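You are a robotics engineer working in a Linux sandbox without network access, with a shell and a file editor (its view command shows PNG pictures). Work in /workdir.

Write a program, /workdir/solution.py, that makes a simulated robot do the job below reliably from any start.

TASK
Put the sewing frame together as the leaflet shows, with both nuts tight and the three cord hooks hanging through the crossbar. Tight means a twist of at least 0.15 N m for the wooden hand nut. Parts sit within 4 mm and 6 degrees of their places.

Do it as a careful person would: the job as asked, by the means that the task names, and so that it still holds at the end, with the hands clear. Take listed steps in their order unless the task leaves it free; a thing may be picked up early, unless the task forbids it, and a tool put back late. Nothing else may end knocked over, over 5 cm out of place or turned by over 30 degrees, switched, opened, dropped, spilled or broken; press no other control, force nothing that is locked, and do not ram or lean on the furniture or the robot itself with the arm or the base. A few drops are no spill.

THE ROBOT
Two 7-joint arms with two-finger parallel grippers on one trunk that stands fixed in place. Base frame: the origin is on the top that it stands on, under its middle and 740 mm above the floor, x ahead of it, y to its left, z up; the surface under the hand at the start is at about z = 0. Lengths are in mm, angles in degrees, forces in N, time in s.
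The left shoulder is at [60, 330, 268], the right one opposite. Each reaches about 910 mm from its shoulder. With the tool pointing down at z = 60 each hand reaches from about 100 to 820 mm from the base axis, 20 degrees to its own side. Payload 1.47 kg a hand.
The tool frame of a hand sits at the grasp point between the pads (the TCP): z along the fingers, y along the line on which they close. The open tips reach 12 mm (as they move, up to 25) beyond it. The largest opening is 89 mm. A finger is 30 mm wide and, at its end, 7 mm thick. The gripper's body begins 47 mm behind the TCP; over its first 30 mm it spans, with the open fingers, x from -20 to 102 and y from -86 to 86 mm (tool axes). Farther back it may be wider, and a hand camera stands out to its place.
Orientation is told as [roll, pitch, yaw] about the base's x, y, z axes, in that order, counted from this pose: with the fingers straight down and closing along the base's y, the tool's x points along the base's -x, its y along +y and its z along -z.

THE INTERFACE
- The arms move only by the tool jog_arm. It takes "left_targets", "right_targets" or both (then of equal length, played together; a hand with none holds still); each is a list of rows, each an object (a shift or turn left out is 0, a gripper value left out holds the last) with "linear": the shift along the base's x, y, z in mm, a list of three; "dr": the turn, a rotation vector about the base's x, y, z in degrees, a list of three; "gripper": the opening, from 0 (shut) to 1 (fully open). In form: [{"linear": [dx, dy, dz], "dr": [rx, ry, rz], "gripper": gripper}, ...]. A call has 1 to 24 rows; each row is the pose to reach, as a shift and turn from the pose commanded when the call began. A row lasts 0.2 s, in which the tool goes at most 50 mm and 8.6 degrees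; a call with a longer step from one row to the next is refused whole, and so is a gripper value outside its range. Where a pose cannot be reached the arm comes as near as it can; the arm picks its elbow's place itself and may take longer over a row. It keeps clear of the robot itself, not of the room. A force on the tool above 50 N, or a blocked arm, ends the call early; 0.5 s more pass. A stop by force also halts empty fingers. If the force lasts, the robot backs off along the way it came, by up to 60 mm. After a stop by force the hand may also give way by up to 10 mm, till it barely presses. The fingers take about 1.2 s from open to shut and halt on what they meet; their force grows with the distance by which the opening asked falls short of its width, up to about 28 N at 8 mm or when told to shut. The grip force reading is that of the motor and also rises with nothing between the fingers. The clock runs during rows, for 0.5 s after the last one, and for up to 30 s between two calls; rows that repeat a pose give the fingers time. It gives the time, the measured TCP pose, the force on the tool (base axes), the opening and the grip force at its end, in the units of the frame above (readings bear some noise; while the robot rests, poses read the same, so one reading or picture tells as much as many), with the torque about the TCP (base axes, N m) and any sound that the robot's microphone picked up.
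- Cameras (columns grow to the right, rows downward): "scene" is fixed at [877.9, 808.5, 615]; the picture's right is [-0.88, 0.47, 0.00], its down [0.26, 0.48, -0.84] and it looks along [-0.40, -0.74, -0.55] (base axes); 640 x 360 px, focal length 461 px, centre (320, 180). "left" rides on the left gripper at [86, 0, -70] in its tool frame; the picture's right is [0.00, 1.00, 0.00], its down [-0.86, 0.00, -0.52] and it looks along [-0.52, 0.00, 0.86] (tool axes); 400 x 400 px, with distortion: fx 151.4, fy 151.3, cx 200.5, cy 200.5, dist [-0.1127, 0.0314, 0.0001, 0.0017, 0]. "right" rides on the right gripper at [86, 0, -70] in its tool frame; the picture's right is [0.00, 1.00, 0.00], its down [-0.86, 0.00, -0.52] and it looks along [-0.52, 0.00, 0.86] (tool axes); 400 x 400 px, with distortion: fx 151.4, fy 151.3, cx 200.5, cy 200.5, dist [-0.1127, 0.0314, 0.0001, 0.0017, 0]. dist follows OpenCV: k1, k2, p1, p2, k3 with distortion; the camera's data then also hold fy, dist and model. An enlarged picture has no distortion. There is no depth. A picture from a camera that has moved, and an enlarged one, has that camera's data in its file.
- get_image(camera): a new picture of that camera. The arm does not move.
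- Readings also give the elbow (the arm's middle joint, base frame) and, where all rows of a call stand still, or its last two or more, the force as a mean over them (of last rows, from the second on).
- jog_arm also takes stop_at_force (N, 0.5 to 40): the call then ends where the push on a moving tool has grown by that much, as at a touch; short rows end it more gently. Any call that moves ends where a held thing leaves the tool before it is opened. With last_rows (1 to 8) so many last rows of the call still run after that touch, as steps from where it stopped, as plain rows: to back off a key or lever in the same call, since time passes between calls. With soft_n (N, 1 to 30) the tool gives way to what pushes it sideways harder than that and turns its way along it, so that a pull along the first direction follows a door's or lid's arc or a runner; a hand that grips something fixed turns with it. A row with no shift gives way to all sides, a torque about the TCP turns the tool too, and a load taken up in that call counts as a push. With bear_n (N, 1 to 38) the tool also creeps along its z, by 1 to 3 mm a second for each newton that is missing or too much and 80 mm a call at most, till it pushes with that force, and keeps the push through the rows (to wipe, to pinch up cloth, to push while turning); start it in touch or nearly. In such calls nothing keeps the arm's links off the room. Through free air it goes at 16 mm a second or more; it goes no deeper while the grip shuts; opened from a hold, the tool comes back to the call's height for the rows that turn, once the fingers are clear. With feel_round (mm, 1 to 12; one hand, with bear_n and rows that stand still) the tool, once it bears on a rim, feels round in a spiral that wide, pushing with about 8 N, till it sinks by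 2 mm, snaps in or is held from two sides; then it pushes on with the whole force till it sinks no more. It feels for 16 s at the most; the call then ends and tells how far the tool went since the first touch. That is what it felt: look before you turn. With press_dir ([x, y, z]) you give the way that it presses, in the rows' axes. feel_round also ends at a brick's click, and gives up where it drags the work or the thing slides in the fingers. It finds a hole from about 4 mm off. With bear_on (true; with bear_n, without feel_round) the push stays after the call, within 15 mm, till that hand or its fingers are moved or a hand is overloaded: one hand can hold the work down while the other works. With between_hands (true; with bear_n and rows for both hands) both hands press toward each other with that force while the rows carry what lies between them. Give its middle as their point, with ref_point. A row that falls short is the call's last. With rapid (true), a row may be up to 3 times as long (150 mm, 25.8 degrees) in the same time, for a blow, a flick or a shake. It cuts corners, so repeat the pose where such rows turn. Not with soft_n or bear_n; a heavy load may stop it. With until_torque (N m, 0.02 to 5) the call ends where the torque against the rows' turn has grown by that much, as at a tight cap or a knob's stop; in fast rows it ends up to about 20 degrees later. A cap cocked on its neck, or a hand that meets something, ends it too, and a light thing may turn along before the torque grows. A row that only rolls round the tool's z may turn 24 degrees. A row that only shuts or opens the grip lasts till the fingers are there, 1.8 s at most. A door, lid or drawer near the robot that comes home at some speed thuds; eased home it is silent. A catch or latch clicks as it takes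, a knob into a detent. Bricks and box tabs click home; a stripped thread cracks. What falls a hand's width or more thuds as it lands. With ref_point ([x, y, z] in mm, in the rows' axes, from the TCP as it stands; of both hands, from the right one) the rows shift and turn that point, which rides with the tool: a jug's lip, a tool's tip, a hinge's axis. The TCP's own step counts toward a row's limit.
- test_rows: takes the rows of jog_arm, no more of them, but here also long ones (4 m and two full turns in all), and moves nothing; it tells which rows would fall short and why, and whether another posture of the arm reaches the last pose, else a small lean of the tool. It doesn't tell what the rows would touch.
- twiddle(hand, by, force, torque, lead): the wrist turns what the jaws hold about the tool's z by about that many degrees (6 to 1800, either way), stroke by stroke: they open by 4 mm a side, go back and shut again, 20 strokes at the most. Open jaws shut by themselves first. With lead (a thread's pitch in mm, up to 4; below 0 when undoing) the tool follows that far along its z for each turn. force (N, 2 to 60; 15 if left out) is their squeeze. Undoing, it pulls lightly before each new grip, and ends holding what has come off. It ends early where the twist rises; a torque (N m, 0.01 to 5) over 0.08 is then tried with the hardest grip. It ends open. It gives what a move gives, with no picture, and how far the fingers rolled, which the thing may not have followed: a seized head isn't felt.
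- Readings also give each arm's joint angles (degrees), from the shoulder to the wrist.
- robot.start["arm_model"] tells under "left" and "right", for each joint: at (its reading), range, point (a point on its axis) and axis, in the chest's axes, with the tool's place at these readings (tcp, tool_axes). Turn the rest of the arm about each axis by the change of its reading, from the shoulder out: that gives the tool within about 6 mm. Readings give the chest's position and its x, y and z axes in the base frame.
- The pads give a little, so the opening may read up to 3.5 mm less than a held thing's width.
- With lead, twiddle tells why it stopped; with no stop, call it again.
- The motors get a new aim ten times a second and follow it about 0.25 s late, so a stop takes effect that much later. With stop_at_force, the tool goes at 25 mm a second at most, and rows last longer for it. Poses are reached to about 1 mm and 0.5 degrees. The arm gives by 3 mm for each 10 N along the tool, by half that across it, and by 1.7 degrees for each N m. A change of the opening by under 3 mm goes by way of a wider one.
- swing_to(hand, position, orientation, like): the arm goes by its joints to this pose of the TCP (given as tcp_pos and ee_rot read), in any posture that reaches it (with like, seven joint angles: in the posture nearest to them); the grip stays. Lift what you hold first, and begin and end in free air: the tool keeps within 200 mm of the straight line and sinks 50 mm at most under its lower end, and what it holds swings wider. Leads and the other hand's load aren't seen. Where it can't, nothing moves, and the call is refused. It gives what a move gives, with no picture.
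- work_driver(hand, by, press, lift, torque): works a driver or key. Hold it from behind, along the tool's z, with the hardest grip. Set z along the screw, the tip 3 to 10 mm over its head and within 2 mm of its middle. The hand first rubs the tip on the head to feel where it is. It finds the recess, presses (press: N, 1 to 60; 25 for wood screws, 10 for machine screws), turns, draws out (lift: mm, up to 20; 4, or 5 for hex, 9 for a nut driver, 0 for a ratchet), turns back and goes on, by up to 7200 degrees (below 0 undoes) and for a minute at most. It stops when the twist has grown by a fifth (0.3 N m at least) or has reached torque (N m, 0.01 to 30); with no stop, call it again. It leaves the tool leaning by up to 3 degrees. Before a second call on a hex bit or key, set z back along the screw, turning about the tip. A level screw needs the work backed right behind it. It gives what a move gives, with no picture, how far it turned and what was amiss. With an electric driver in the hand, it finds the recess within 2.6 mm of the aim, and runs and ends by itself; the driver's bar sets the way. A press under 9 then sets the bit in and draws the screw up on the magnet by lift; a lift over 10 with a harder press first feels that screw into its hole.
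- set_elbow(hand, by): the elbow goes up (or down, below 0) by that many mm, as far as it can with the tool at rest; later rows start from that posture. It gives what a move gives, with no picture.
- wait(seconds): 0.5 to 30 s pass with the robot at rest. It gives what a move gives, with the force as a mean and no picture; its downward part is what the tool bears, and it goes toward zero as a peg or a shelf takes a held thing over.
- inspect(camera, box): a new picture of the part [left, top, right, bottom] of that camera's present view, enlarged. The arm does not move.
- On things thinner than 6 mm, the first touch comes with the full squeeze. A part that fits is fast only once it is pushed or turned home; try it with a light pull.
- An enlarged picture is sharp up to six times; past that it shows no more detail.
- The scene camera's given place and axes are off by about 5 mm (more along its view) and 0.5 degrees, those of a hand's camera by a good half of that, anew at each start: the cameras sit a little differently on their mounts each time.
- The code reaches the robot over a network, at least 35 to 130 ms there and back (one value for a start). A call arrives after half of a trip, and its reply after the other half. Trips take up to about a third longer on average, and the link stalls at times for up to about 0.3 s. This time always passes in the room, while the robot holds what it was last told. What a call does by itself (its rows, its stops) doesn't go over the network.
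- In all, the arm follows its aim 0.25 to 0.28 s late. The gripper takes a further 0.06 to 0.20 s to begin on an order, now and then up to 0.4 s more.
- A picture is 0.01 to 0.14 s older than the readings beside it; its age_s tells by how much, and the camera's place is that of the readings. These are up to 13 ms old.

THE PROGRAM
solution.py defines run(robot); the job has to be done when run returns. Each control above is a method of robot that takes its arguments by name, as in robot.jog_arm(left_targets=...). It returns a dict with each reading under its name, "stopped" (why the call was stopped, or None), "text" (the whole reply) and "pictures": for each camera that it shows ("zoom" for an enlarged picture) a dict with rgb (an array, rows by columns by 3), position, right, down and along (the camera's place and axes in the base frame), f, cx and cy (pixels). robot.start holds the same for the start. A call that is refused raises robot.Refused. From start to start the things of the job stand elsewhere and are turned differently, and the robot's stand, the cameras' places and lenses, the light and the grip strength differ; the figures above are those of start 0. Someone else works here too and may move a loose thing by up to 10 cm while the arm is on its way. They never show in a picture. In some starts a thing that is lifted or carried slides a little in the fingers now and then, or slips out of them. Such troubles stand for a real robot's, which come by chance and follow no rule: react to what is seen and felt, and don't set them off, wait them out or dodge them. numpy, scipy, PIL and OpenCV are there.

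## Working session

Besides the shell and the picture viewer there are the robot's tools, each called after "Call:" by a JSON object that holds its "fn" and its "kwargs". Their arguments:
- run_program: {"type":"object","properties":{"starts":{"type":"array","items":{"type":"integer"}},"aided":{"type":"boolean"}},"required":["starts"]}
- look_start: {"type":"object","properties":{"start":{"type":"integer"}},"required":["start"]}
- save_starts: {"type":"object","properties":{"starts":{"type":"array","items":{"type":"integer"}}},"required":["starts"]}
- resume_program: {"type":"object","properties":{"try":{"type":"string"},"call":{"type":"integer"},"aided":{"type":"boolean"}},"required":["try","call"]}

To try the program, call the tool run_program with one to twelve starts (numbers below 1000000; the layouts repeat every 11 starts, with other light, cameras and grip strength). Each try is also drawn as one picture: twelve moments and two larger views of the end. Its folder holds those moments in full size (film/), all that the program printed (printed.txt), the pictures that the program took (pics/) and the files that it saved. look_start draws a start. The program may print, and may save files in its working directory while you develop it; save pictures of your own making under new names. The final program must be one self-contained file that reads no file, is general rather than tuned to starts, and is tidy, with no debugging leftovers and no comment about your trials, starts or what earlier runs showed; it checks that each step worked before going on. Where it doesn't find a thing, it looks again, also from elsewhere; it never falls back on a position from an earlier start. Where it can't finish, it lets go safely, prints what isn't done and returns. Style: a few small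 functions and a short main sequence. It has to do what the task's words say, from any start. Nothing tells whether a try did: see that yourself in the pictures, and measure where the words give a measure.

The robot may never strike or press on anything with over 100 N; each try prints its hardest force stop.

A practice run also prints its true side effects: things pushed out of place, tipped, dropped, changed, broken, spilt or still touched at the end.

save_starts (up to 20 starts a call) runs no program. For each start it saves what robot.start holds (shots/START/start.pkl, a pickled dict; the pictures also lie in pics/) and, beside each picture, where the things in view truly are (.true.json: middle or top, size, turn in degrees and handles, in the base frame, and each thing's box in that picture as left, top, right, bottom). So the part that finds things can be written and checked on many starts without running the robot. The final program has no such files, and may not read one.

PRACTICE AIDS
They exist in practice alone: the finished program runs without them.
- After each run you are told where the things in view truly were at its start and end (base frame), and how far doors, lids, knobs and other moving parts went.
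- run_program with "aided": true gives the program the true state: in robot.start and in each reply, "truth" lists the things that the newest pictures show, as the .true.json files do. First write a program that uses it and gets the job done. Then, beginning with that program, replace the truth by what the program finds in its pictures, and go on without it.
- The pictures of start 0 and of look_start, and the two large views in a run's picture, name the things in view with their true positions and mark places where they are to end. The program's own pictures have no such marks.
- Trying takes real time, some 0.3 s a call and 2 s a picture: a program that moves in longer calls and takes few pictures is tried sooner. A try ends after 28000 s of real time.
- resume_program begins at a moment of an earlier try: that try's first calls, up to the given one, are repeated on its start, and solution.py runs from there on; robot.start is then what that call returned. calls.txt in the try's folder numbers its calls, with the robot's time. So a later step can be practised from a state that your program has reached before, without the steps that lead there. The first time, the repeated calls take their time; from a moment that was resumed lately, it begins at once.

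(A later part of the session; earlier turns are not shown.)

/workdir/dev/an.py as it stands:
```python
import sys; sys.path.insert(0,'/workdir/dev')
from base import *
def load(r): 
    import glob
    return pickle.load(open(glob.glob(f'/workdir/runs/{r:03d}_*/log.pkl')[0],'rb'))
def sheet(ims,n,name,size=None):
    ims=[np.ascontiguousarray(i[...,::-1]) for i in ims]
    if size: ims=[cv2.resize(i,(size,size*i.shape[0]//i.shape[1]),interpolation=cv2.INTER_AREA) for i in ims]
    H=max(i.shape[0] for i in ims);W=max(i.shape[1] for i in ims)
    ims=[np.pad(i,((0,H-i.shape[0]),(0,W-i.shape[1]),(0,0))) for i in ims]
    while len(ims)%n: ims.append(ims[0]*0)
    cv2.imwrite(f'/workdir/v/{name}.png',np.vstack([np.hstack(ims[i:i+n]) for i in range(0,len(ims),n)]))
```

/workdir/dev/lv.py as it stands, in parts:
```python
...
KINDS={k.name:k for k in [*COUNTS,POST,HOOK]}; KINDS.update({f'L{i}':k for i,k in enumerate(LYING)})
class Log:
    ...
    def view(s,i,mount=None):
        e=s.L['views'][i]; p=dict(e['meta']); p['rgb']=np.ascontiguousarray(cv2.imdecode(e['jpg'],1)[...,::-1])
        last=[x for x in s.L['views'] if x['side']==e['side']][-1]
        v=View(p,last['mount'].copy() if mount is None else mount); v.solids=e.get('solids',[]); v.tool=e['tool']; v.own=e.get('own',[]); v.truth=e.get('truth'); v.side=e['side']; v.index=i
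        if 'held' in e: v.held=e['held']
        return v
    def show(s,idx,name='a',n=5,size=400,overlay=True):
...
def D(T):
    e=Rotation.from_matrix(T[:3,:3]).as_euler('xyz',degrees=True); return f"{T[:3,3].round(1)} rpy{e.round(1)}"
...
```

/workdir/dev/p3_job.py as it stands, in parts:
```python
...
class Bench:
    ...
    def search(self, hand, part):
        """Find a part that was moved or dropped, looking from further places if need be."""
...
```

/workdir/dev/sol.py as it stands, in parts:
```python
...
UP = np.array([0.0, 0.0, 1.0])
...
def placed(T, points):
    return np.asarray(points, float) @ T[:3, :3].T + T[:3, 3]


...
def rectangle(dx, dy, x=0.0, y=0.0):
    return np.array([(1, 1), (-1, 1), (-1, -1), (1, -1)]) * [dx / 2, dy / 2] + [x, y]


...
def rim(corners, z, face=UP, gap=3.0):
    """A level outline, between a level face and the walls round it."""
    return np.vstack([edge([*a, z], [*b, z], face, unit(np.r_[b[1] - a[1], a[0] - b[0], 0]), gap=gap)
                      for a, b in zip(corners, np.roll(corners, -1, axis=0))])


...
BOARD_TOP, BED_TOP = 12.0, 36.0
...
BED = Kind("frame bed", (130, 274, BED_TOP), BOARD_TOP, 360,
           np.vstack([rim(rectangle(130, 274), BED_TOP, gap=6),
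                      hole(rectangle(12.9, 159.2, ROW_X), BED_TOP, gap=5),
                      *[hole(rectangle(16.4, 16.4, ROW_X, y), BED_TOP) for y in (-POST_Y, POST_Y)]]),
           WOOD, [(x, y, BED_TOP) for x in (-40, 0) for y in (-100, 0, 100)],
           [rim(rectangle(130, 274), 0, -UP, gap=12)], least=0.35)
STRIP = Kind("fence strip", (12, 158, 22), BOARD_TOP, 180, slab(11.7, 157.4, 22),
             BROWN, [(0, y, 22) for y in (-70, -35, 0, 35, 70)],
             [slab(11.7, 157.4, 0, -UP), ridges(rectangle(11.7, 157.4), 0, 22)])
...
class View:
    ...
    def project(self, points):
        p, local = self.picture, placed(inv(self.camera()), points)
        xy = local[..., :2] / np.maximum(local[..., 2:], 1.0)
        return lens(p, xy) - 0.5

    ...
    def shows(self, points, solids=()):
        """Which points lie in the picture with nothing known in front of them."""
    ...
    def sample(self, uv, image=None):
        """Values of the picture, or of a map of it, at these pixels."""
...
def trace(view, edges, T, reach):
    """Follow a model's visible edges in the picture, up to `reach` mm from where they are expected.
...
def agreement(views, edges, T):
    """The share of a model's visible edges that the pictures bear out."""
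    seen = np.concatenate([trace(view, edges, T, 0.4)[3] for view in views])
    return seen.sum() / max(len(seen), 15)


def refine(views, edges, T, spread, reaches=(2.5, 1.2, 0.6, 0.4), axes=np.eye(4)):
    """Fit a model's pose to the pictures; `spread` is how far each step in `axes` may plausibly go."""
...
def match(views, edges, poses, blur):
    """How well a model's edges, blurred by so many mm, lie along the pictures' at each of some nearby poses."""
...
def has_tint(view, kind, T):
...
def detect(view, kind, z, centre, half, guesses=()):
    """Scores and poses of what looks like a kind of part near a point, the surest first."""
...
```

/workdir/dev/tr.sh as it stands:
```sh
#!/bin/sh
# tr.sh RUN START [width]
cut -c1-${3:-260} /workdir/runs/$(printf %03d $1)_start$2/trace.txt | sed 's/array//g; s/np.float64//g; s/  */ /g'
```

```bash
cd /workdir/dev; python lv.py 27 8 68 69 70 71 72 73 74; python - <<'E'
from lv import *
L=Log(27,8)
for i in (63,69,70,71):
    t=L.L['views'][i]['truth']
    print(i,[(x['name'],x['centre'],x['yaw']) for x in t if 'bed' in x['name']])
E
```

```text
63 [('frame bed', [398.0, -73.0, 30.0], 90.0)]
69 [('frame bed', [398.0, -73.0, 30.0], 90.0)]
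70 [('frame bed', [398.0, -73.0, 30.0], 90.0)]
71 [('frame bed', [398.0, -73.0, 30.0], 90.0)]
```

View /workdir/v/a.png

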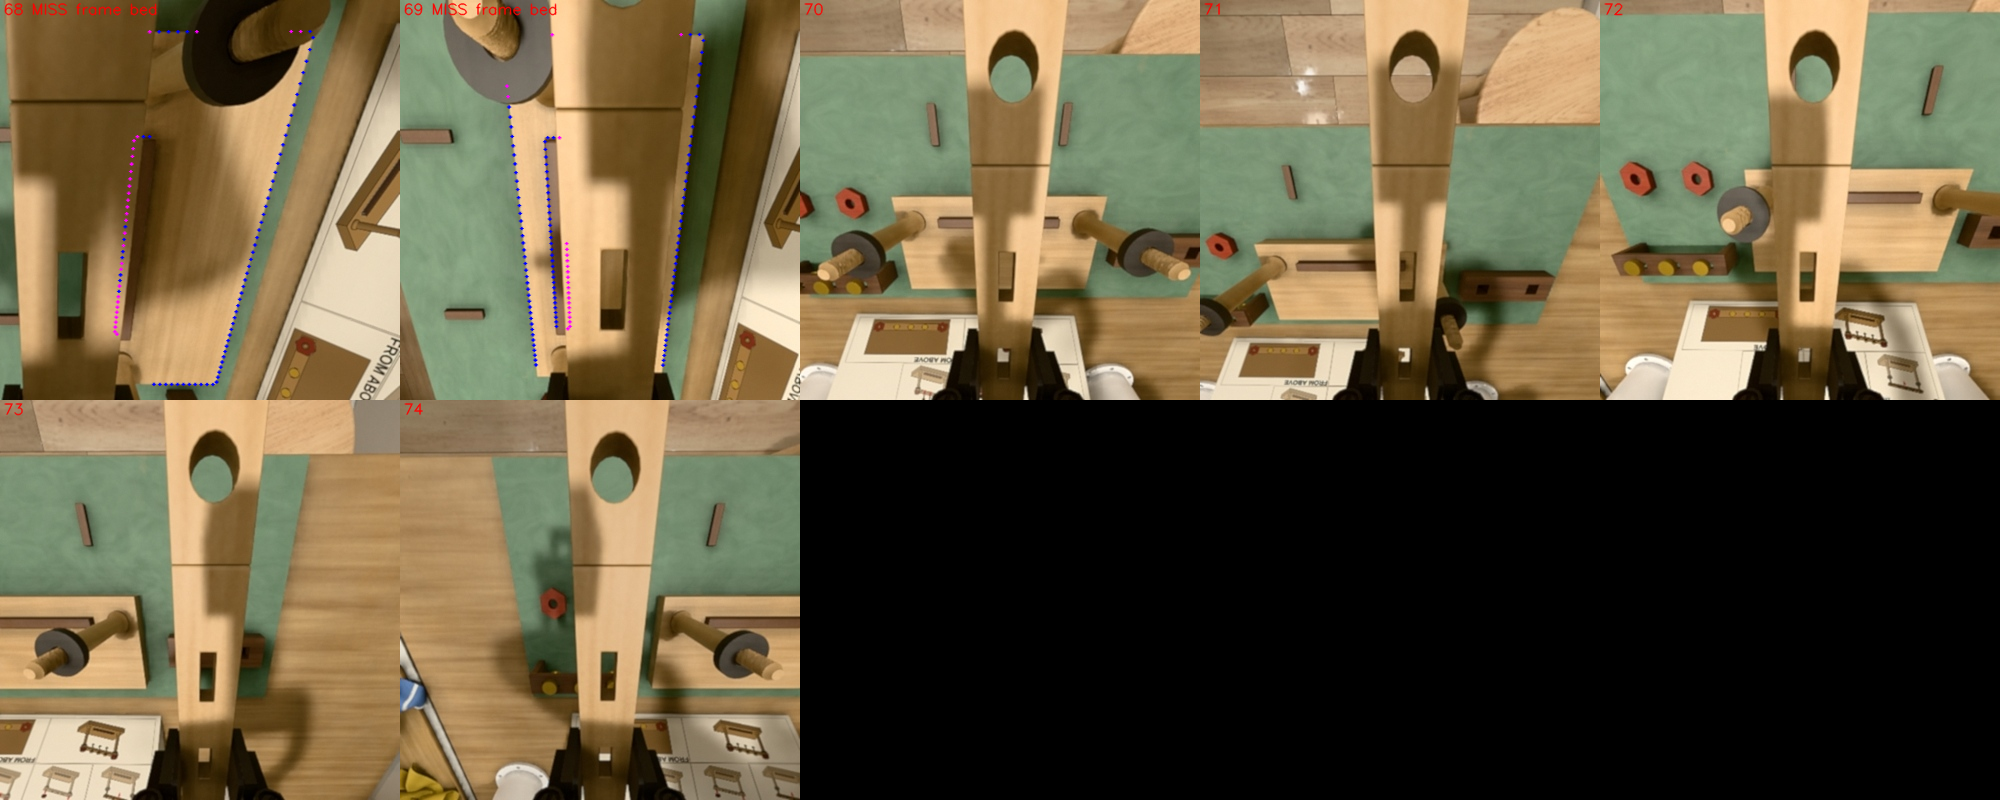

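```bash
cd /workdir/dev; cat > t27.py <<'E'
from lv import *
L=Log(27,8)
T=[T for t,k,T,vs in L.fits if 68 in vs][0]
for i in (68,69,70,71,72,73,74):
    v=L.view(i); kind=BED
    pts=placed(T,kind.probes); rgb=v.sample(v.project(pts)); 
    hue = np.degrees(np.arctan2(np.sqrt(3) * (rgb[:, 1] - rgb[:, 2]), rgb @ (2, -1, -1)))
    F=refine([v], kind.edges, T, (5, 5, 0, 0, 0, 5), (1.5, 0.7, 0.4))
    print(i,'tint',has_tint(v,kind,T),v.shows(pts),hue,'agree',agreement([v],kind.edges,F),'match',match([v],kind.edges,[F],.4),'unseen',1 - v.shows(placed(T, kind.top[:, :3])).mean())
    print([(round(s,2),D(F)) for s,F in detect(v,BED,12,T[:3,3],170,[T])])
E
python t27.py; diff <(sed -n '/^def detect/,/^class Bench/p' old18/sol.py) <(sed -n '/^def detect/,/^class Bench/p' sol.py)
```

```text
68 tint True [ True  True  True  True  True  True] [33.94 35.08 34.04 36.24 35.52 33.44] agree 0.6764705882352942 match [0.56] unseen 0.6222222222222222
[(np.float64(0.42), '[397.8 -74.2  12. ] rpy[ 0.  0. -0.]')]
69 tint False [False False False False False False] [38.45 38.64 36.77 36.97 33.89 34.31] agree 0.8194444444444444 match [0.75] unseen 0.47777777777777775
[]
70 tint True [ True False  True  True False  True] [34.95 35.08 33.3  33.44 36.26 33.44] agree 0.8721804511278195 match [0.79] unseen 0.5666666666666667
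[(np.float64(0.69), '[397.7 -74.   12. ] rpy[0. 0. 0.]')]
71 tint True [False  True  True False  True  True] [35.08 33.44 33.97 34.72 33.43 33.56] agree 0.9618320610687023 match [0.8] unseen 0.5740740740740741
[(np.float64(0.72), '[397.7 -73.9  12. ] rpy[ 0.   0.  -0.1]'), (np.float64(0.72), '[397.7 -73.9  12. ] rpy[ 0.   0.  -0.1]')]
72 tint True [ True  True  True  True  True  True] [34.22 33.44 35.63 33.79 33.3  37.05] agree 0.9485294117647058 match [0.8] unseen 0.4925925925925926
[(np.float64(0.73), '[397.6 -74.3  12. ] rpy[ 0.  0. -0.]'), (np.float64(0.73), '[397.6 -74.3  12. ] rpy[ 0.  0. -0.]')]
73 tint True [ True  True False  True False False] [32.77 34.   34.1  33.68 35.5  33.96] agree 0.8936170212765957 match [0.95] unseen 0.5777777777777777
[(np.float64(0.91), '[397.8 -74.6  12. ] rpy[ 0.   0.  -0.1]'), (np.float64(0.91), '[397.8 -74.7  12. ] rpy[ 0.   0.  -0.1]'), (np.float64(0.62), '[ 397.8 -123.3   12. ] rpy[0. 0. 0.]'), (np.float64(0.47), '[359.2 -75.   12. ] rpy[   0.     0.  -179.6]')]
74 tint True [False  True  True False False  True] [34.5  37.89 35.23 34.04 35.3  33.8 ] agree 0.900709219858156 match [0.92] unseen 0.5777777777777777
[(np.float64(0.86), '[397.8 -73.9  12. ] rpy[0. 0. 0.]'), (np.float64(0.86), '[397.8 -73.9  12. ] rpy[0. 0. 0.]'), (np.float64(0.64), '[397.7 -56.1  12. ] rpy[ 0.  0. -0.]'), (np.float64(0.46), '[359.9 -74.2  12. ] rpy[   0.     0.  -179.8]')]
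```

```bash
cd /workdir; ls runs | sed 's/_start.*//' | sort | uniq -c | tr '\n' ' '; echo; grep -h "SEARCH" runs/0{0,1}*/trace.txt 2>/dev/null | awk '{print $5,$6}' | sed 's/\[.*//' | sort | uniq -c; grep -l "MISS . frame bed" runs/*/trace.txt
cd dev; cat > t28.py <<'E'
from lv import *
import glob,os
for d in sorted(glob.glob('/workdir/runs/01[5-7]_start*')+glob.glob('/workdir/runs/02[127]_start*')):
    if not os.path.exists(d+'/log.pkl'): continue
    L=Log(int(d[14:17]),int(d.split('start')[1])); out=[]
    for t,k,T,vs in L.fits:
        if t in('sight','MISS') and k in('frame bed','crossbar') and L.L['views'][vs[0]]['held']:
            v=L.view(vs[0]); kind=KINDS[k]
            around = rim(rectangle(kind.size[0] + 24, kind.size[1] + 24), BOARD_TOP - T[2,3], gap=10)[:, :3]
            red, green, _ = v.sample(v.project(placed(T, around))).T
            unseen = 1 - v.shows(placed(T, kind.top[:, :3])).mean()
            out.append(f"{v.held[0][:4]} {match([v], kind.edges, [T], 0.4)[0] + 0.2 * np.mean(green > red) - 0.25 * unseen:.2f}/{agreement([v],kind.edges,T):.2f}")
    print(d[14:],' '.join(out))
E
python t28.py
```

```text
      1 002       1 003       1 004       1 005       1 006       3 007       2 008       1 009       1 010       1 011       1 012       1 013      12 014      12 015      12 016      12 017      12 018       1 019       1 020       4 021       6 022       1 023       1 024       1 025       1 026       8 027 
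      9 collar 
      1 cord hook
      7 fence strip
      4 hand nut
     12 upright 
runs/015_start13/trace.txt
runs/015_start14/trace.txt
runs/015_start18/trace.txt
runs/015_start19/trace.txt
runs/027_start8/trace.txt
015_start11 fenc 0.84/0.99 fenc 0.87/1.00 upri 0.90/0.98
015_start12 fenc 0.81/0.99 upri 0.84/0.98 upri 0.86/0.96 upri 0.86/0.98 upri 0.87/0.96 upri 0.82/0.98 coll 0.80/0.97 coll 0.89/0.92 cros 0.40/0.72 hand 0.80/0.95 hand 0.87/0.99 cord 0.87/0.99 cord 0.59/0.94 cord 0.84/0.98 cord 0.60/0.85 cord 0.85/0.92 cord 0.55/0.91
015_start13 fenc 0.80/0.99 fenc 0.81/0.99 fenc 0.80/0.99 upri 0.86/0.98 upri 0.88/0.98 coll 0.93/0.98 coll 0.92/0.98 cros 0.73/0.97 hand 0.85/0.98 hand 0.77/0.77 cord 0.84/0.99 cord 0.58/0.95 cord 0.84/0.98 cord 0.57/0.87 cord 0.84/0.94 cord 0.71/0.94 cord 0.84/0.92 cord 0.75/0.97 cord 0.83/0.95 cord 0.75/0.98 cord 0.53/0.85
015_start14 fenc 0.78/1.00 upri 0.85/0.98 upri 0.87/0.97 coll 0.92/0.98 coll 0.90/0.98 cros 0.71/0.98 hand 0.82/0.96 hand 0.86/0.98 cord 0.83/0.99 cord 0.60/0.94 cord 0.83/0.98 cord 0.58/0.91 cord 0.83/0.94 cord 0.69/0.97 cord 0.84/0.92 cord 0.70/0.97 cord 0.86/0.94 cord 0.68/0.96 cord 0.52/0.91
015_start15 
015_start16 
015_start17 fenc 0.82/1.00 upri 0.82/0.98 upri 0.88/0.96 upri 0.89/0.98 coll 0.77/0.89 coll 0.87/0.95 cros 0.54/0.85 hand 0.86/0.98 hand 0.85/0.98 cord 0.86/0.99 cord 0.59/0.96 cord 0.85/0.99 cord 0.51/0.89 cord 0.82/0.87 cord 0.50/0.84
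015_start18 fenc 0.80/1.00 fenc 0.81/0.99 upri 0.86/0.99 upri 0.86/0.99 upri 0.86/0.98 coll 0.90/0.97 coll 0.94/0.98 cros 0.58/0.96 hand 0.81/0.96 hand 0.87/0.98 cord 0.86/0.99 cord 0.63/0.94 cord 0.85/0.98 cord 0.61/0.91 cord 0.88/0.98 cord 0.61/0.77 cord 0.56/0.56 cord 0.77/1.00 cord 0.85/0.93 cord 0.73/1.00 cord 0.57/0.95
015_start19 fenc 0.81/0.99 upri 0.88/0.99 upri 0.89/0.99 coll 0.96/0.99 coll 0.91/0.99 cros 0.75/0.97 hand 0.85/0.98 hand 0.87/1.00 cord 0.85/1.00 cord 0.67/0.97 cord 0.86/0.98 cord 0.62/0.90 cord 0.85/0.92 cord 0.74/0.97 cord 0.84/0.90 cord 0.75/0.99 cord 0.85/0.89 cord 0.72/0.96 cord 0.47/0.90
015_start2 fenc 0.87/0.98 upri 0.86/0.97 upri 0.87/0.98 upri 0.86/0.98 coll 0.94/0.99 coll 0.89/0.98
015_start4 fenc 0.83/1.00 fenc 0.83/1.00 upri 0.87/0.99 upri 0.88/1.00 upri 0.90/1.00 upri 0.89/0.99 upri 0.92/1.00 upri 0.92/1.00 upri 0.90/1.00 upri 0.91/1.00 upri 0.92/1.00 upri 0.91/1.00 upri 0.88/1.00 upri 0.88/1.00
015_start6 fenc 0.81/0.98 fenc 0.82/0.98 upri 0.88/0.99 upri 0.83/0.94
016_start20 fenc 0.82/1.00 fenc 0.81/0.98 upri 1.00/1.00 upri 0.85/0.98 upri 0.96/0.99 upri 0.89/0.98 coll 0.92/0.97 coll 0.94/0.98 cros 0.63/0.87 hand 0.84/0.97 hand 0.86/0.98 cord 0.55/0.94 cord 0.51/0.87 cord 0.50/0.78
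016_start21 fenc 0.86/1.00 fenc 0.82/1.00 upri 1.02/1.00 upri 0.93/0.99 upri 0.94/1.00 upri 0.88/0.99 coll 0.94/0.99 coll 0.92/0.98 cros 0.64/0.83 hand 0.83/0.97 hand 0.87/0.99 cord 0.58/0.89 cord 0.61/0.94 cord 0.53/0.87
016_start22 fenc 0.88/1.00 fenc 0.84/0.99 upri 1.01/1.00 upri 0.93/0.99 upri 0.98/1.00 upri 0.86/0.98 upri 0.97/1.00 upri 0.88/0.98 coll 0.96/0.99 coll 0.94/0.99 cros 0.75/0.95 hand 0.84/0.97 hand 0.85/0.98 cord 0.58/0.96 cord 0.59/0.92 cord 0.50/0.91
016_start23 fenc 0.85/0.99 fenc 0.84/0.99 upri 1.01/1.00 upri 0.89/0.99 upri 0.98/1.00 upri 0.92/0.99 coll 0.95/0.99 coll 0.94/0.98 cros 0.69/0.94 hand 0.83/0.99 hand 0.85/0.98 cord 0.60/0.93 cord 0.58/0.86 cord 0.53/0.79
016_start24 fenc 0.82/1.00 fenc 0.81/0.99 upri 1.00/1.00 upri 0.86/0.99 upri 0.94/1.00 upri 0.87/0.98 coll 0.92/0.98 coll 0.92/0.99 cros 0.59/0.73 hand 0.84/0.98 hand 0.79/0.97 cord 0.59/0.97 cord 0.63/0.96 cord 0.52/0.89
016_start25 fenc 0.82/1.00 fenc 0.84/1.00 upri 1.01/1.00 upri 0.87/0.99 upri 0.95/1.00 upri 0.89/0.98 coll 0.93/0.98 coll 0.92/0.98 cros 0.73/0.96 hand 0.86/0.99 hand 0.87/0.98 cord 0.60/0.96 cord 0.55/0.92 cord 0.52/0.87
016_start26 fenc 0.86/1.00 fenc 0.85/1.00 upri 0.99/1.00 upri 0.89/0.99 upri 0.93/1.00 upri 0.89/0.98 coll 0.92/0.98 coll 0.92/0.99 cros 0.68/0.95 hand 0.83/0.92 hand 0.86/0.98 cord 0.71/0.98 cord 0.62/0.91 cord 0.56/0.91
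016_start27 fenc 0.85/0.99 fenc 0.80/1.00 upri 0.98/1.00 upri 0.86/0.99 upri 0.99/1.00 upri 0.88/0.99 upri 0.93/1.00 upri 0.86/0.97 coll 0.92/0.99 coll 0.92/0.97 cros 0.59/0.86 hand 0.85/0.98 hand 0.86/0.98 cord 0.61/0.98 cord 0.59/0.92 cord 0.54/0.89
016_start28 fenc 0.84/1.00 fenc 0.87/1.00 upri 0.99/0.99 upri 0.87/0.99 upri 0.94/1.00 upri 0.88/0.98 coll 0.92/0.97 coll 0.94/0.98 cros 0.73/0.96 hand 0.86/0.99 hand 0.83/0.97 cord 0.66/0.96 cord 0.64/0.91 cord 0.54/0.86
016_start29 fenc 0.82/1.00 fenc 0.82/0.99 upri 0.99/1.00 upri 0.87/0.99 upri 0.93/0.97 upri 0.89/0.99 coll 0.93/0.98 coll 0.94/0.97 cros 0.56/0.90 hand 0.83/0.98 hand 0.87/0.99 cord 0.63/0.96 cord 0.66/0.94 cord 0.56/0.86
016_start30 fenc 0.83/1.00 fenc 0.83/0.99 upri 1.01/1.00 upri 0.87/0.99 upri 0.96/1.00 upri 0.86/0.97 coll 0.92/0.98 coll 0.91/0.98 cros 0.64/0.97 hand 0.85/0.98 hand 0.87/0.98 cord 0.70/0.98 cord 0.61/0.89 cord 0.50/0.79
016_start31 fenc 0.85/1.00 fenc 0.85/0.99 upri 1.03/1.00 upri 0.89/0.99 upri 1.01/1.00 upri 0.89/0.98 coll 0.94/0.99 coll 0.95/1.00 cros 0.72/0.95 hand 0.84/0.98 hand 0.86/0.98 cord 0.63/0.96 cord 0.55/0.93 cord 0.48/0.82
017_start0 cros 0.73/0.84
017_start1 cros 0.68/0.91
017_start10 upri 1.01/1.00 upri 0.97/0.98 cros 0.79/0.92
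017_start11 upri 0.89/0.90 upri 0.86/0.93 cros 0.65/0.83
017_start2 upri 1.03/1.00 upri 0.91/0.98 cros 0.75/0.92
017_start3 cros 0.86/0.98
017_start4 upri 0.96/0.97 upri 0.79/0.92 cros 0.70/0.91
017_start5 upri 0.99/1.00 upri 0.84/0.93 cros 0.87/0.98
017_start6 upri 0.94/0.97 upri 0.83/0.94 cros 0.79/0.92
017_start7 upri 1.03/1.00 upri 0.92/0.98 cros 0.81/0.99
017_start8 upri 1.04/1.00 upri 0.91/0.99 cros 0.77/0.92
017_start9 cros 0.63/0.82
021_start1 fenc 0.86/1.00 fenc 0.79/0.98 upri 1.01/1.00 upri 0.85/1.00 upri 0.94/1.00 upri 0.86/0.98
021_start11 fenc 0.87/1.00 fenc 0.83/0.99 upri 0.98/1.00 upri 0.90/0.99 upri 0.96/1.00 upri 0.88/0.99
021_start7 fenc 0.83/1.00 fenc 0.81/0.99
021_start9 fenc 0.81/0.99 fenc 0.87/0.99 upri 1.01/1.00 upri 0.88/0.97 upri 0.99/1.00 upri 0.89/0.99
022_start0 fenc 0.88/1.00 fenc 0.82/1.00 upri 1.02/1.00 upri 0.94/0.98 upri 0.97/1.00 upri 0.90/0.99 coll 0.93/1.00 coll 0.93/0.99 cros 0.69/0.95 hand 0.84/0.98 hand 0.88/0.99
022_start1 fenc 0.83/1.00 fenc 0.82/0.99 upri 1.01/1.00 upri 0.86/0.98 upri 0.93/1.00 upri 0.87/0.99 coll 0.94/0.99 coll 0.92/0.97 cros 0.61/0.93 hand 0.81/0.95 hand 0.87/0.98 cord 0.57/0.90
022_start2 fenc 0.86/0.99 fenc 0.91/1.00 fenc 0.90/0.99 fenc 0.92/1.00 upri 1.01/1.00 upri 0.88/0.98 upri 0.97/0.99 upri 0.90/0.98 coll 0.92/0.99 coll 0.91/0.97 cros 0.68/0.92 hand 0.84/0.99 hand 0.87/0.97 cord 0.64/0.89 cord 0.60/0.84 cord 0.53/0.85
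022_start3 fenc 0.85/0.99 fenc 0.84/0.99 upri 1.01/0.99 upri 0.88/0.99 upri 0.99/0.93 upri 0.88/0.98 coll 0.91/0.99 coll 0.94/0.99 cros 0.66/0.93 hand 0.73/0.89 hand 0.75/0.94 cord 0.55/0.95 cord -0.07/0.52 cord 0.71/0.92 cord -0.05/0.45 cord 0.78/0.93 cord -0.07/0.53 cord 0.78/0.95 cord -0.05/0.44 cord 0.78/0.93 cord -0.04/0.49 cord 0.77/0.94 cord -0.07/0.47 cord 0.79/0.95
022_start5 fenc 0.88/1.00 fenc 0.82/0.99 upri 1.04/1.00 upri 0.91/0.99 upri 0.97/1.00 upri 0.89/0.98 coll 0.93/0.99 coll 0.94/0.98 cros 0.58/0.89 hand 0.85/0.98 hand 0.87/0.98 cord 0.63/0.94
022_start6 fenc 0.84/1.00 fenc 0.82/1.00 upri 1.01/1.00 upri 0.87/0.99 upri 1.02/1.00 upri 0.94/1.00 upri 0.97/0.99 upri 0.88/0.98 coll 0.93/0.96 coll 0.92/0.98 cros 0.64/0.96 hand 0.85/0.99 hand 0.84/0.98 cord 0.13/0.45 cord 0.49/0.71 cord 0.50/0.87 cord 0.20/0.62 cord 0.52/0.54 cord 0.21/0.62 cord 0.59/0.92 cord 0.15/0.68 cord 0.55/0.82 cord 0.10/0.48 cord 0.64/0.90 cord 0.10/0.55 cord 0.71/0.68 cord 0.06/0.50 cord 0.70/0.95 cord 0.02/0.54 cord 0.73/0.97 cord 0.01/0.49 cord 0.69/0.79 cord -0.00/0.46 cord 0.70/0.79
027_start0 fenc 0.88/1.00 fenc 0.83/0.99 upri 1.00/1.00 upri 0.93/0.99 upri 0.95/1.00 upri 0.87/0.98 upri 0.97/1.00 upri 0.85/0.98 coll 0.94/0.99 coll 0.92/0.99 cros 0.71/0.95 hand 0.84/0.98 hand 0.87/1.00
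027_start1 fenc 0.85/1.00 fenc 0.81/1.00 upri 1.02/1.00 upri 0.88/0.98 upri 1.03/0.99 upri 0.90/0.98 upri 0.95/1.00 upri 0.87/0.98 upri 0.94/1.00 upri 0.85/0.98 coll 0.93/0.98 coll 0.91/0.98 cros 0.50/0.74
027_start2 fenc 0.84/1.00 fenc 0.87/0.99 upri 1.02/0.93 upri 0.86/0.98 upri 1.02/0.94 upri 0.84/0.97 upri 1.00/1.00 upri 0.95/1.00 upri 0.99/1.00 upri 0.94/1.00
027_start3 fenc 0.85/0.99 fenc 0.85/0.98 fenc 0.87/0.99 fenc 0.86/0.99 fenc 0.86/1.00 fenc 0.88/1.00
027_start4 fenc 0.81/1.00 fenc 0.82/0.99 upri 0.99/1.00 upri 0.83/0.97 upri 0.96/1.00 upri 0.82/0.98 upri 0.95/1.00 upri 0.83/0.99 coll 0.91/0.99 coll 0.90/0.99 cros 0.71/0.98 hand 0.82/0.98 hand 0.85/1.00 cord 0.60/0.97 cord 0.59/0.91 cord 0.50/0.80
027_start5 fenc 0.85/1.00 fenc 0.83/1.00 upri 1.02/1.00 upri 0.89/0.99 upri 1.02/1.00 upri 0.93/0.99 upri 0.98/1.00 upri 0.89/0.98 upri 0.97/1.00 upri 0.84/0.95 upri 0.94/1.00 upri 0.93/1.00 upri 0.97/1.00 upri 0.95/1.00
027_start7 fenc 0.83/1.00 fenc 0.77/0.99 upri 1.01/1.00 upri 0.87/0.99 upri 0.95/1.00 upri 0.89/0.98 coll 0.96/0.99 coll 0.93/0.98 cros 0.72/0.96 hand 0.85/0.98 hand 0.85/0.97 cord 0.57/0.94 cord 0.52/0.85
027_start8 fenc 0.84/1.00 fenc 0.80/0.98 upri 1.00/1.00 upri 0.87/0.99 upri 0.96/1.00 upri 0.86/0.96 coll 0.93/0.98 coll 0.91/0.97 cros 0.42/0.70 cros 0.77/0.84
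```

```bash
cd /workdir/dev; cat > t29.py <<'E'
from lv import *
import glob,os
for d in sorted(glob.glob('/workdir/runs/027_start*')):
    s=int(d.split('start')[1]); L=Log(27,s); out=[]
    for t,k,T,vs in L.fits:
        if t=='seat':
            v=L.view(vs[0]); kind=KINDS[k]
            tr=[x for x in v.truth if x['name'].endswith(k)]
            c=placed(T,UP*kind.size[2]/2)
            dist=min([norm(np.array(x['centre'])-c) for x in tr] or [999])
            pts=placed(T,kind.probes); rgb=v.sample(v.project(pts))[v.shows(pts)]
            out.append(f"{k[-5:]}#{vs[0]}{'' if dist<5 else ' GONE'} {match([v], kind.edges, [T], 0.4)[0]:.2f}/{agreement([v],kind.edges,T):.2f}/{'T' if has_tint(v,kind,T) else 'n'}" + (str(np.median(rgb,axis=0).round()) if kind is STRIP else ''))
    print(s,' | '.join(out))
E
python t29.py; python lv.py 27 2 32 33 34
```

```text
0 strip#33 0.92/1.00/T[82. 56. 33.] | right#40 0.57/0.82/T | right#47 GONE 0.10/0.36/T | right#48 GONE 0.08/0.37/T | right#49 GONE 0.09/0.41/T | right#68 0.55/0.82/T | ollar#74 0.71/0.84/T | ollar#80 0.68/0.86/T | ssbar#85 0.65/0.92/T | d nut#91 0.85/0.97/T | d nut#92 0.83/1.00/T | d nut#93 0.82/1.00/T | d nut#94 0.71/0.92/T | d nut#100 GONE 0.22/0.39/n | d nut#101 GONE 0.04/0.41/n | d nut#102 GONE 0.07/0.30/n
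1 strip#33 0.86/1.00/T[45. 24.  3.] | right#44 0.51/0.77/T | right#55 0.63/0.82/T | ollar#61 0.71/0.86/T | ollar#67 0.73/0.87/T | ssbar#72 GONE 0.10/0.67/T | ssbar#73 GONE 0.12/0.63/T | ssbar#74 GONE 0.25/0.60/T
2 strip#33 GONE 0.33/0.47/T[42. 23.  1.] | strip#34 GONE 0.51/0.77/T[47. 27.  1.]
3 
4 strip#33 GONE 0.16/0.09/T[124.  94.  56.] | strip#34 GONE 0.37/0.54/T[120.  89.  49.] | right#41 0.60/0.83/T | right#48 GONE -0.02/0.08/T | right#49 GONE -0.04/0.22/T | right#50 GONE -0.03/0.15/T | right#61 0.62/0.84/T | ollar#67 0.75/0.92/T | ollar#73 0.73/0.92/T | ssbar#78 0.63/0.94/T | d nut#84 0.74/0.91/T | d nut#90 0.72/0.92/T |  hook#95 0.83/0.97/T |  hook#100 0.74/0.97/T |  hook#105 0.66/0.84/T
5 strip#33 0.87/1.00/T[49. 28.  8.] | right#40 GONE 0.02/0.10/T | right#41 GONE -0.05/0.26/T | right#42 GONE 0.02/0.31/T | right#53 0.59/0.82/T
7 strip#33 0.86/1.00/T[54. 32. 11.] | right#40 0.57/0.81/T | right#47 0.62/0.84/T | ollar#53 0.79/0.91/T | ollar#66 0.76/0.88/T | ssbar#71 0.66/0.92/T | d nut#77 0.73/0.94/T | d nut#83 0.85/1.00/T | d nut#84 0.81/0.98/T | d nut#85 0.83/0.96/T | d nut#86 0.73/0.85/T |  hook#91 0.73/0.97/T |  hook#96 GONE -0.06/0.03/T |  hook#97 GONE 0.01/0.22/T |  hook#98 GONE -0.01/0.25/T
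8 strip#39 0.88/1.00/T[77. 49. 19.] | right#46 0.52/0.75/T | right#53 0.53/0.74/T | ollar#59 0.78/0.87/T | ollar#65 0.71/0.86/T
```

View /workdir/v/a.png

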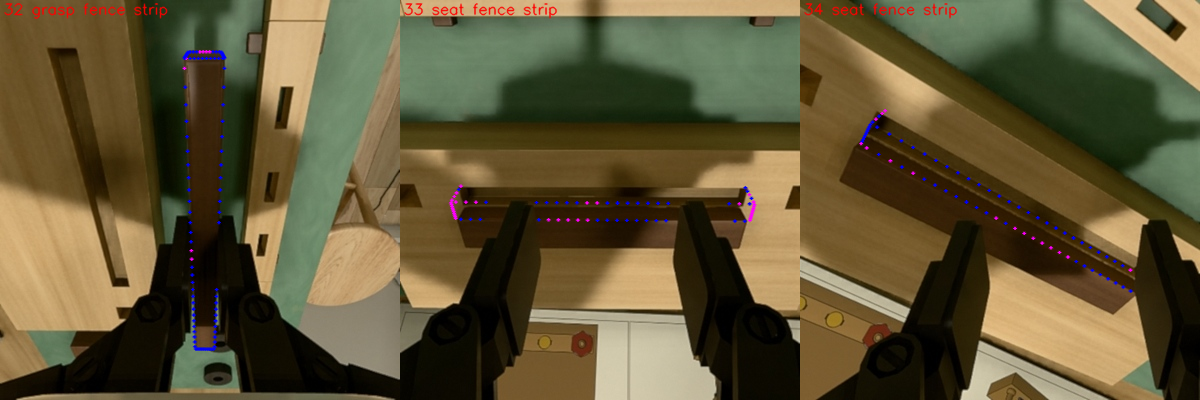

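```bash
cd /workdir/dev; sh tr.sh 27 3 220 | sed -n '/====/,$p' | grep -v "lowered False" | grep -v "\. jog . \[[0-9]*\] " | head -50; sh tr.sh 27 3 220 | grep lowered | head -16;  sh tr.sh 27 3 220 | grep "\. jog . \[4\] " | head -8
```

```text
 102.5 c46 v28 ==== fence strip 0
 106.9 c48 v29 sight l fence strip 15 [538.9 272.7 12. ] 2.0
 110.1 c50 v30 sight l fence strip 10 [538.4 272.4 12. ] 2.0
 120.4 c56 v30 TROUBLE the fence strip slipped out of the fingers
 121.6 c57 v30 ==== fence strip 0
 121.6 c57 v30 SEARCH fence strip [461.8 150.5 87. ] rpy[-0.1 -0. 1.6]
 142.4 c65 v34 PIN True fence strip [514.9 246.1 0. ] rpy[0. 0. 3.7] -> [518.4 242. 12. ] rpy[0. 0. 3.7] TRUE-est [-0.4 0. 0. ] yaw 2.0 tilt 0
 154.4 c67 v35 MISS l fence strip 15 [518.4 242. 12. ] 3.7
 154.4 c67 v35 SEARCH fence strip [518.4 242. 12. ] rpy[0. 0. 3.7]
 175.4 c75 v39 PIN True fence strip [580.6 251.6 12. ] rpy[ 0. 0. 10.6] -> [579.9 249.4 12. ] rpy[0. 0. 9.8] TRUE-est [-0.9 -0.4 0. ] yaw 8.0 tilt 0
 187.9 c77 v40 sight l fence strip 15 [580. 249.5 12. ] 9.8
 196.0 c80 v41 sight l fence strip 10 [579.4 249.4 12. ] 9.8
 206.1 c86 v42 sight l frame bed 8 [398.3 28.2 12. ] 2.1
 212.2 c88 v42 FELT 1.6
 214.5 c90 v43 sight l frame bed 8 [398.5 24.1 12. ] 2.0
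 214.5 c91 v44 grasp fence strip 0.38 moved [ 0.3 0. 0. 0. 0.1 -0. ] w 12.0 yaw 2.2 TRUE-est [-0.8 -0.3 -0.3] yaw 2.0 tilt 0
 295.8 c155 v44 TROUBLE the fence strip does not go into its place
 297.0 c156 v44 ==== fence strip 0
 298.9 c158 v45 sight l frame bed 8 [398.2 28.1 12. ] 2.1
 305.2 c160 v45 felt 0.0
 307.4 c162 v46 sight l frame bed 8 [398.6 24. 12. ] 2.0
 307.4 c163 v47 grasp fence strip 0.34 moved [ 0.2 0.1 0. 0. -0. 0. ] w 12.0 yaw 1.7 TRUE-est [ 0.3 -0.4 -3.6] yaw 2.0 tilt 0
 387.2 c232 v47 TROUBLE the fence strip does not go into its place
 388.5 c233 v47 ==== fence strip 0
 390.3 c235 v48 sight l frame bed 8 [398.2 28. 12. ] 2.1
 396.5 c237 v48 FELT 3.3
 398.8 c239 v49 sight l frame bed 8 [398.6 24.1 12. ] 2.0
 398.8 c240 v50 grasp fence strip 0.41 moved [-0.3 -0.1 0. -0. 0. 0.1] w 12.0 yaw 1.7 TRUE-est [-0.7 -0.5 -0.3] yaw 2.0 tilt 0
 479.5 c303 v50 TROUBLE the fence strip does not go into its place
 479.5 c303 v50 TROUBLE LABFAIL
 479.5 c303 v50 PUTBACK
 493.6 c309 v50 end cpu 85.513726758
 223.4 c96 v44 lowered False 9.6 [ 1.5 -3.1] from [ 0.1 -0.3]
 229.4 c101 v44 lowered False 9.7 [0.4 1.2] from [0.2 0.4]
 237.6 c108 v44 lowered False 9.6 [-1.4 0.8] from [-1.1 0.6]
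 242.8 c112 v44 lowered False 9.8 [ 1.3 -0.1] from [0.9 0.2]
 249.8 c118 v44 lowered False 9.7 [1.1 2.1] from [-0.2 1.3]
 253.8 c121 v44 lowered False 9.6 [-0.6 -1.8] from [ 0.5 -1.3]
 256.8 c123 v44 lowered False 9.6 [-0. -1.] from [-0.6 -1.4]
 261.1 c126 v44 lowered False 9.6 [0.9 1. ] from [0.4 1.2]
 269.2 c133 v44 lowered False 9.4 [ 2.1 -0.2] from [2.8 1. ]
 273.0 c136 v44 lowered False 9.6 [-0.4 2.7] from [-0.2 2.6]
 277.0 c139 v44 lowered False 9.6 [-1.5 0.7] from [-1.8 1.2]
 285.0 c146 v44 lowered False 9.5 [-3.2 -0.4] from [-1.3 -1.5]
 291.2 c151 v44 lowered False 9.6 [ 0.5 -1.9] from [-0.2 -2.6]
 294.7 c154 v44 lowered False 9.7 [ 2.4 -1.9] from [ 2.2 -1.5]
 315.9 c168 v47 lowered False 12.4 [ 0.8 -0.5] from [0.2 0.1]
 319.2 c171 v47 lowered False 12.5 [-0.1 -0.1] from [-0.2 0.2]
 210.2 c87 v42 . jog l [4] [382.1, 25.0, 85.9] F [-0.8, 0.7, 1.1] 
 223.4 c96 v44 . jog l [4] [434.7, 22.4, 86.0] F [0.6, 1.0, 1.0] 
 229.4 c101 v44 . jog l [4] [433.6, 26.7, 86.1] F [0.4, 0.2, 1.0] 
 237.6 c108 v44 . jog l [4] [431.8, 26.3, 86.0] F [0.2, 0.0, 0.2] 
 242.8 c112 v44 . jog l [4] [434.5, 25.4, 86.2] F [0.0, 0.9, 1.3] 
 249.8 c118 v44 . jog l [4] [434.3, 27.6, 86.1] F [-0.7, -0.1, 0.5] 
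 253.8 c121 v44 . jog l [4] [432.6, 23.7, 86.0] F [-0.6, 0.0, 0.8] 
 256.8 c123 v44 . jog l [4] [433.2, 24.5, 86.0] F [-0.5, -0.3, 1.1] 
```

```bash
cd /workdir/dev; python - <<'E'
from lv import *
L=Log(27,3); L.show([41,42,43],n=3,size=660)
print([x for x in L.L['views'][42]['truth'] if 'bed' in x['name']])
E
sh tr.sh 27 3 220 | grep mount
```

```text
[{'name': 'frame bed', 'centre': [398.0, 27.0, 30.0], 'size': [274.0, 130.0, 36.0], 'yaw': 90.0, 'tilt': 0, 'foot_top_z': [12.0, 48.0]}]
 75.4 c34 v23 mount right [0.15, 1.45, -8.59, -0.0, -0.17, -0.03] [398.2 27.8 12. ] rpy[ 0. 0. -0.1]
 102.5 c46 v28 mount left [-1.47, -0.69, -5.29, -0.08, 1.12, -1.47] [398.8 26.5 12. ] rpy[0. 0. 2.]
```

View /workdir/v/a.png

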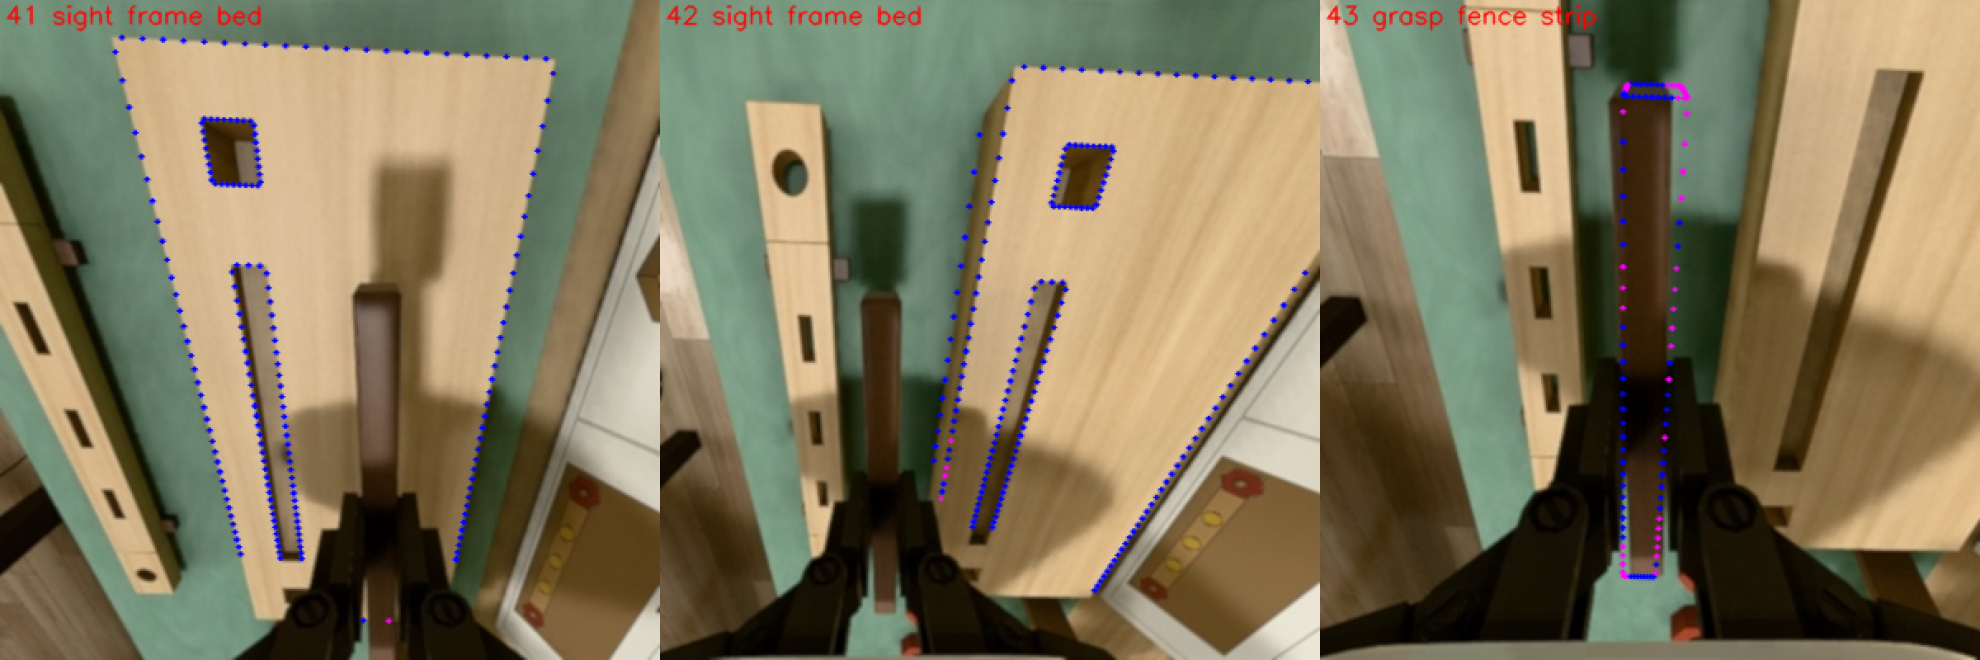

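```bash
cd /workdir; grep -H " mount " runs/0{15,16,17,19,20,21,22,23,24,25,26,27}*/trace.txt | python -c "
import sys,re,numpy as np
rows=[]
for l in sys.stdin:
    m=re.search(r'runs/(\S+)/trace.*mount (\w+) \[(.*?)\] \[(.*?)\] rpy\[(.*?)\]',l)
    mo=[float(x) for x in m[3].split(',')]; p=[float(x) for x in m[4].split()]; y=float(m[5].split()[2])
    rows.append((m[1],m[2],mo,p,y))
a=np.array([r[2]+[r[3][0]-398,(r[3][1]-27+50)%100-50,r[4]] for r in rows]); np.set_printoptions(precision=2,suppress=True,linewidth=150)
print(len(a),'mean',a.mean(0),'sd',a.std(0))
print(np.sort(abs(a[:,8]))[::-1][:40])
for r in rows:
    if abs(r[4])>0.55: print(r)
"
```

```text
grep: runs/023*/trace.txt: No such file or directory
grep: runs/024*/trace.txt: No such file or directory
grep: runs/025*/trace.txt: No such file or directory
grep: runs/026*/trace.txt: No such file or directory
Traceback (most recent call last):
  File "<string>", line 6, in <module>
    mo=[float(x) for x in m[3].split(',')]; p=[float(x) for x in m[4].split()]; y=float(m[5].split()[2])
                          ~^^^
TypeError: 'NoneType' object is not subscriptable
```

```bash
cd /workdir; grep -H " mount " runs/0{15,16,17,21,22,27}*/trace.txt | python -c "
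import sys,re,numpy as np
rows=[]
for l in sys.stdin:
    m=re.search(r'runs/(\S+)/trace.*mount (\w+) \[(.*?)\] \[(.*?)\] rpy\[(.*?)\]',l)
    if not m: print(l[:200]); continue
    mo=[float(x) for x in m[3].split(',')]; p=[float(x) for x in m[4].split()]; y=float(m[5].split()[2])
    rows.append((m[1],m[2],mo,p,y))
a=np.array([r[2]+[r[3][0]-398,(r[3][1]-27+50)%100-50,r[4]] for r in rows]); np.set_printoptions(precision=2,suppress=True,linewidth=150)
print(len(a),'mean',a.mean(0),'sd',a.std(0))
print(np.sort(abs(a[:,8]))[::-1][:40])
for r in rows:
    if abs(r[4])>0.55: print(r)
" | tail -30
```

```text
runs/015_start11/trace.txt:  96.8 c51 v30 mount scene False [0.0, 0.0, 0.0, 0.0, 0.0, 0.0]

runs/015_start12/trace.txt:  97.7 c50 v30 mount scene True [-0.03, 2.01, -6.48, -0.03, 0.22, 0.1]

runs/015_start13/trace.txt:  97.8 c49 v29 mount scene True [17.49, -4.14, 0.46, 0.09, -0.64, -0.26]

runs/015_start14/trace.txt:  96.1 c49 v29 mount scene True [-1.54, -3.03, 8.37, 0.08, 0.03, 0.53]

runs/015_start15/trace.txt:  96.8 c49 v29 mount scene True [1.72, 1.8, -3.72, -0.17, 0.13, -0.76]

runs/015_start17/trace.txt:  98.4 c49 v29 mount scene True [0.67, -7.57, -1.68, -0.12, -0.14, -0.17]

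runs/015_start18/trace.txt: 109.5 c65 v41 mount scene True [-0.47, -5.5, -4.43, -0.97, -0.12, 0.6]

runs/015_start19/trace.txt:  98.7 c49 v29 mount scene True [0.25, -5.9, -0.85, -0.22, 0.25, 0.04]

runs/015_start2/trace.txt:  96.5 c55 v33 mount scene True [1.96, 3.56, -1.53, -0.13, 0.03, 0.0]

runs/015_start4/trace.txt:  98.2 c49 v29 mount scene True [-22.5, -9.35, 13.93, 0.08, 1.0, -0.11]

runs/015_start6/trace.txt:  98.4 c49 v29 mount scene True [-3.86, -2.55, -3.05, -0.12, 0.05, 0.32]

106 mean [-0.16 -0.13 -0.45 -0.03  0.02 -0.02  0.04  0.05  0.05] sd [1.58 2.06 3.25 0.2  0.27 0.28 0.58 0.66 0.36]
[2.1 2.  1.3 0.9 0.7 0.5 0.4 0.4 0.4 0.3 0.3 0.3 0.3 0.3 0.3 0.3 0.3 0.2 0.2 0.2 0.2 0.2 0.2 0.2 0.2 0.2 0.2 0.2 0.2 0.2 0.2 0.2 0.2 0.2 0.2 0.2 0.2
 0.2 0.2 0.2]
('015_start12', 'right', [-1.8, -1.86, 4.94, 0.23, -0.37, 0.7], [398.2, -71.5, 12.0], -0.9)
('015_start17', 'right', [-0.31, -1.21, -1.58, -0.12, -0.55, 1.21], [397.5, 28.3, 12.0], -1.3)
('017_start3', 'left', [-1.77, -0.86, -5.16, -0.09, 1.2, -1.53], [398.9, 26.3, 12.0], 2.1)
('022_start3', 'left', [0.06, -1.07, -5.27, -0.11, 0.52, -0.27], [398.8, 27.2, 12.0], 0.7)
('027_start3', 'left', [-1.47, -0.69, -5.29, -0.08, 1.12, -1.47], [398.8, 26.5, 12.0], 2.0)
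```

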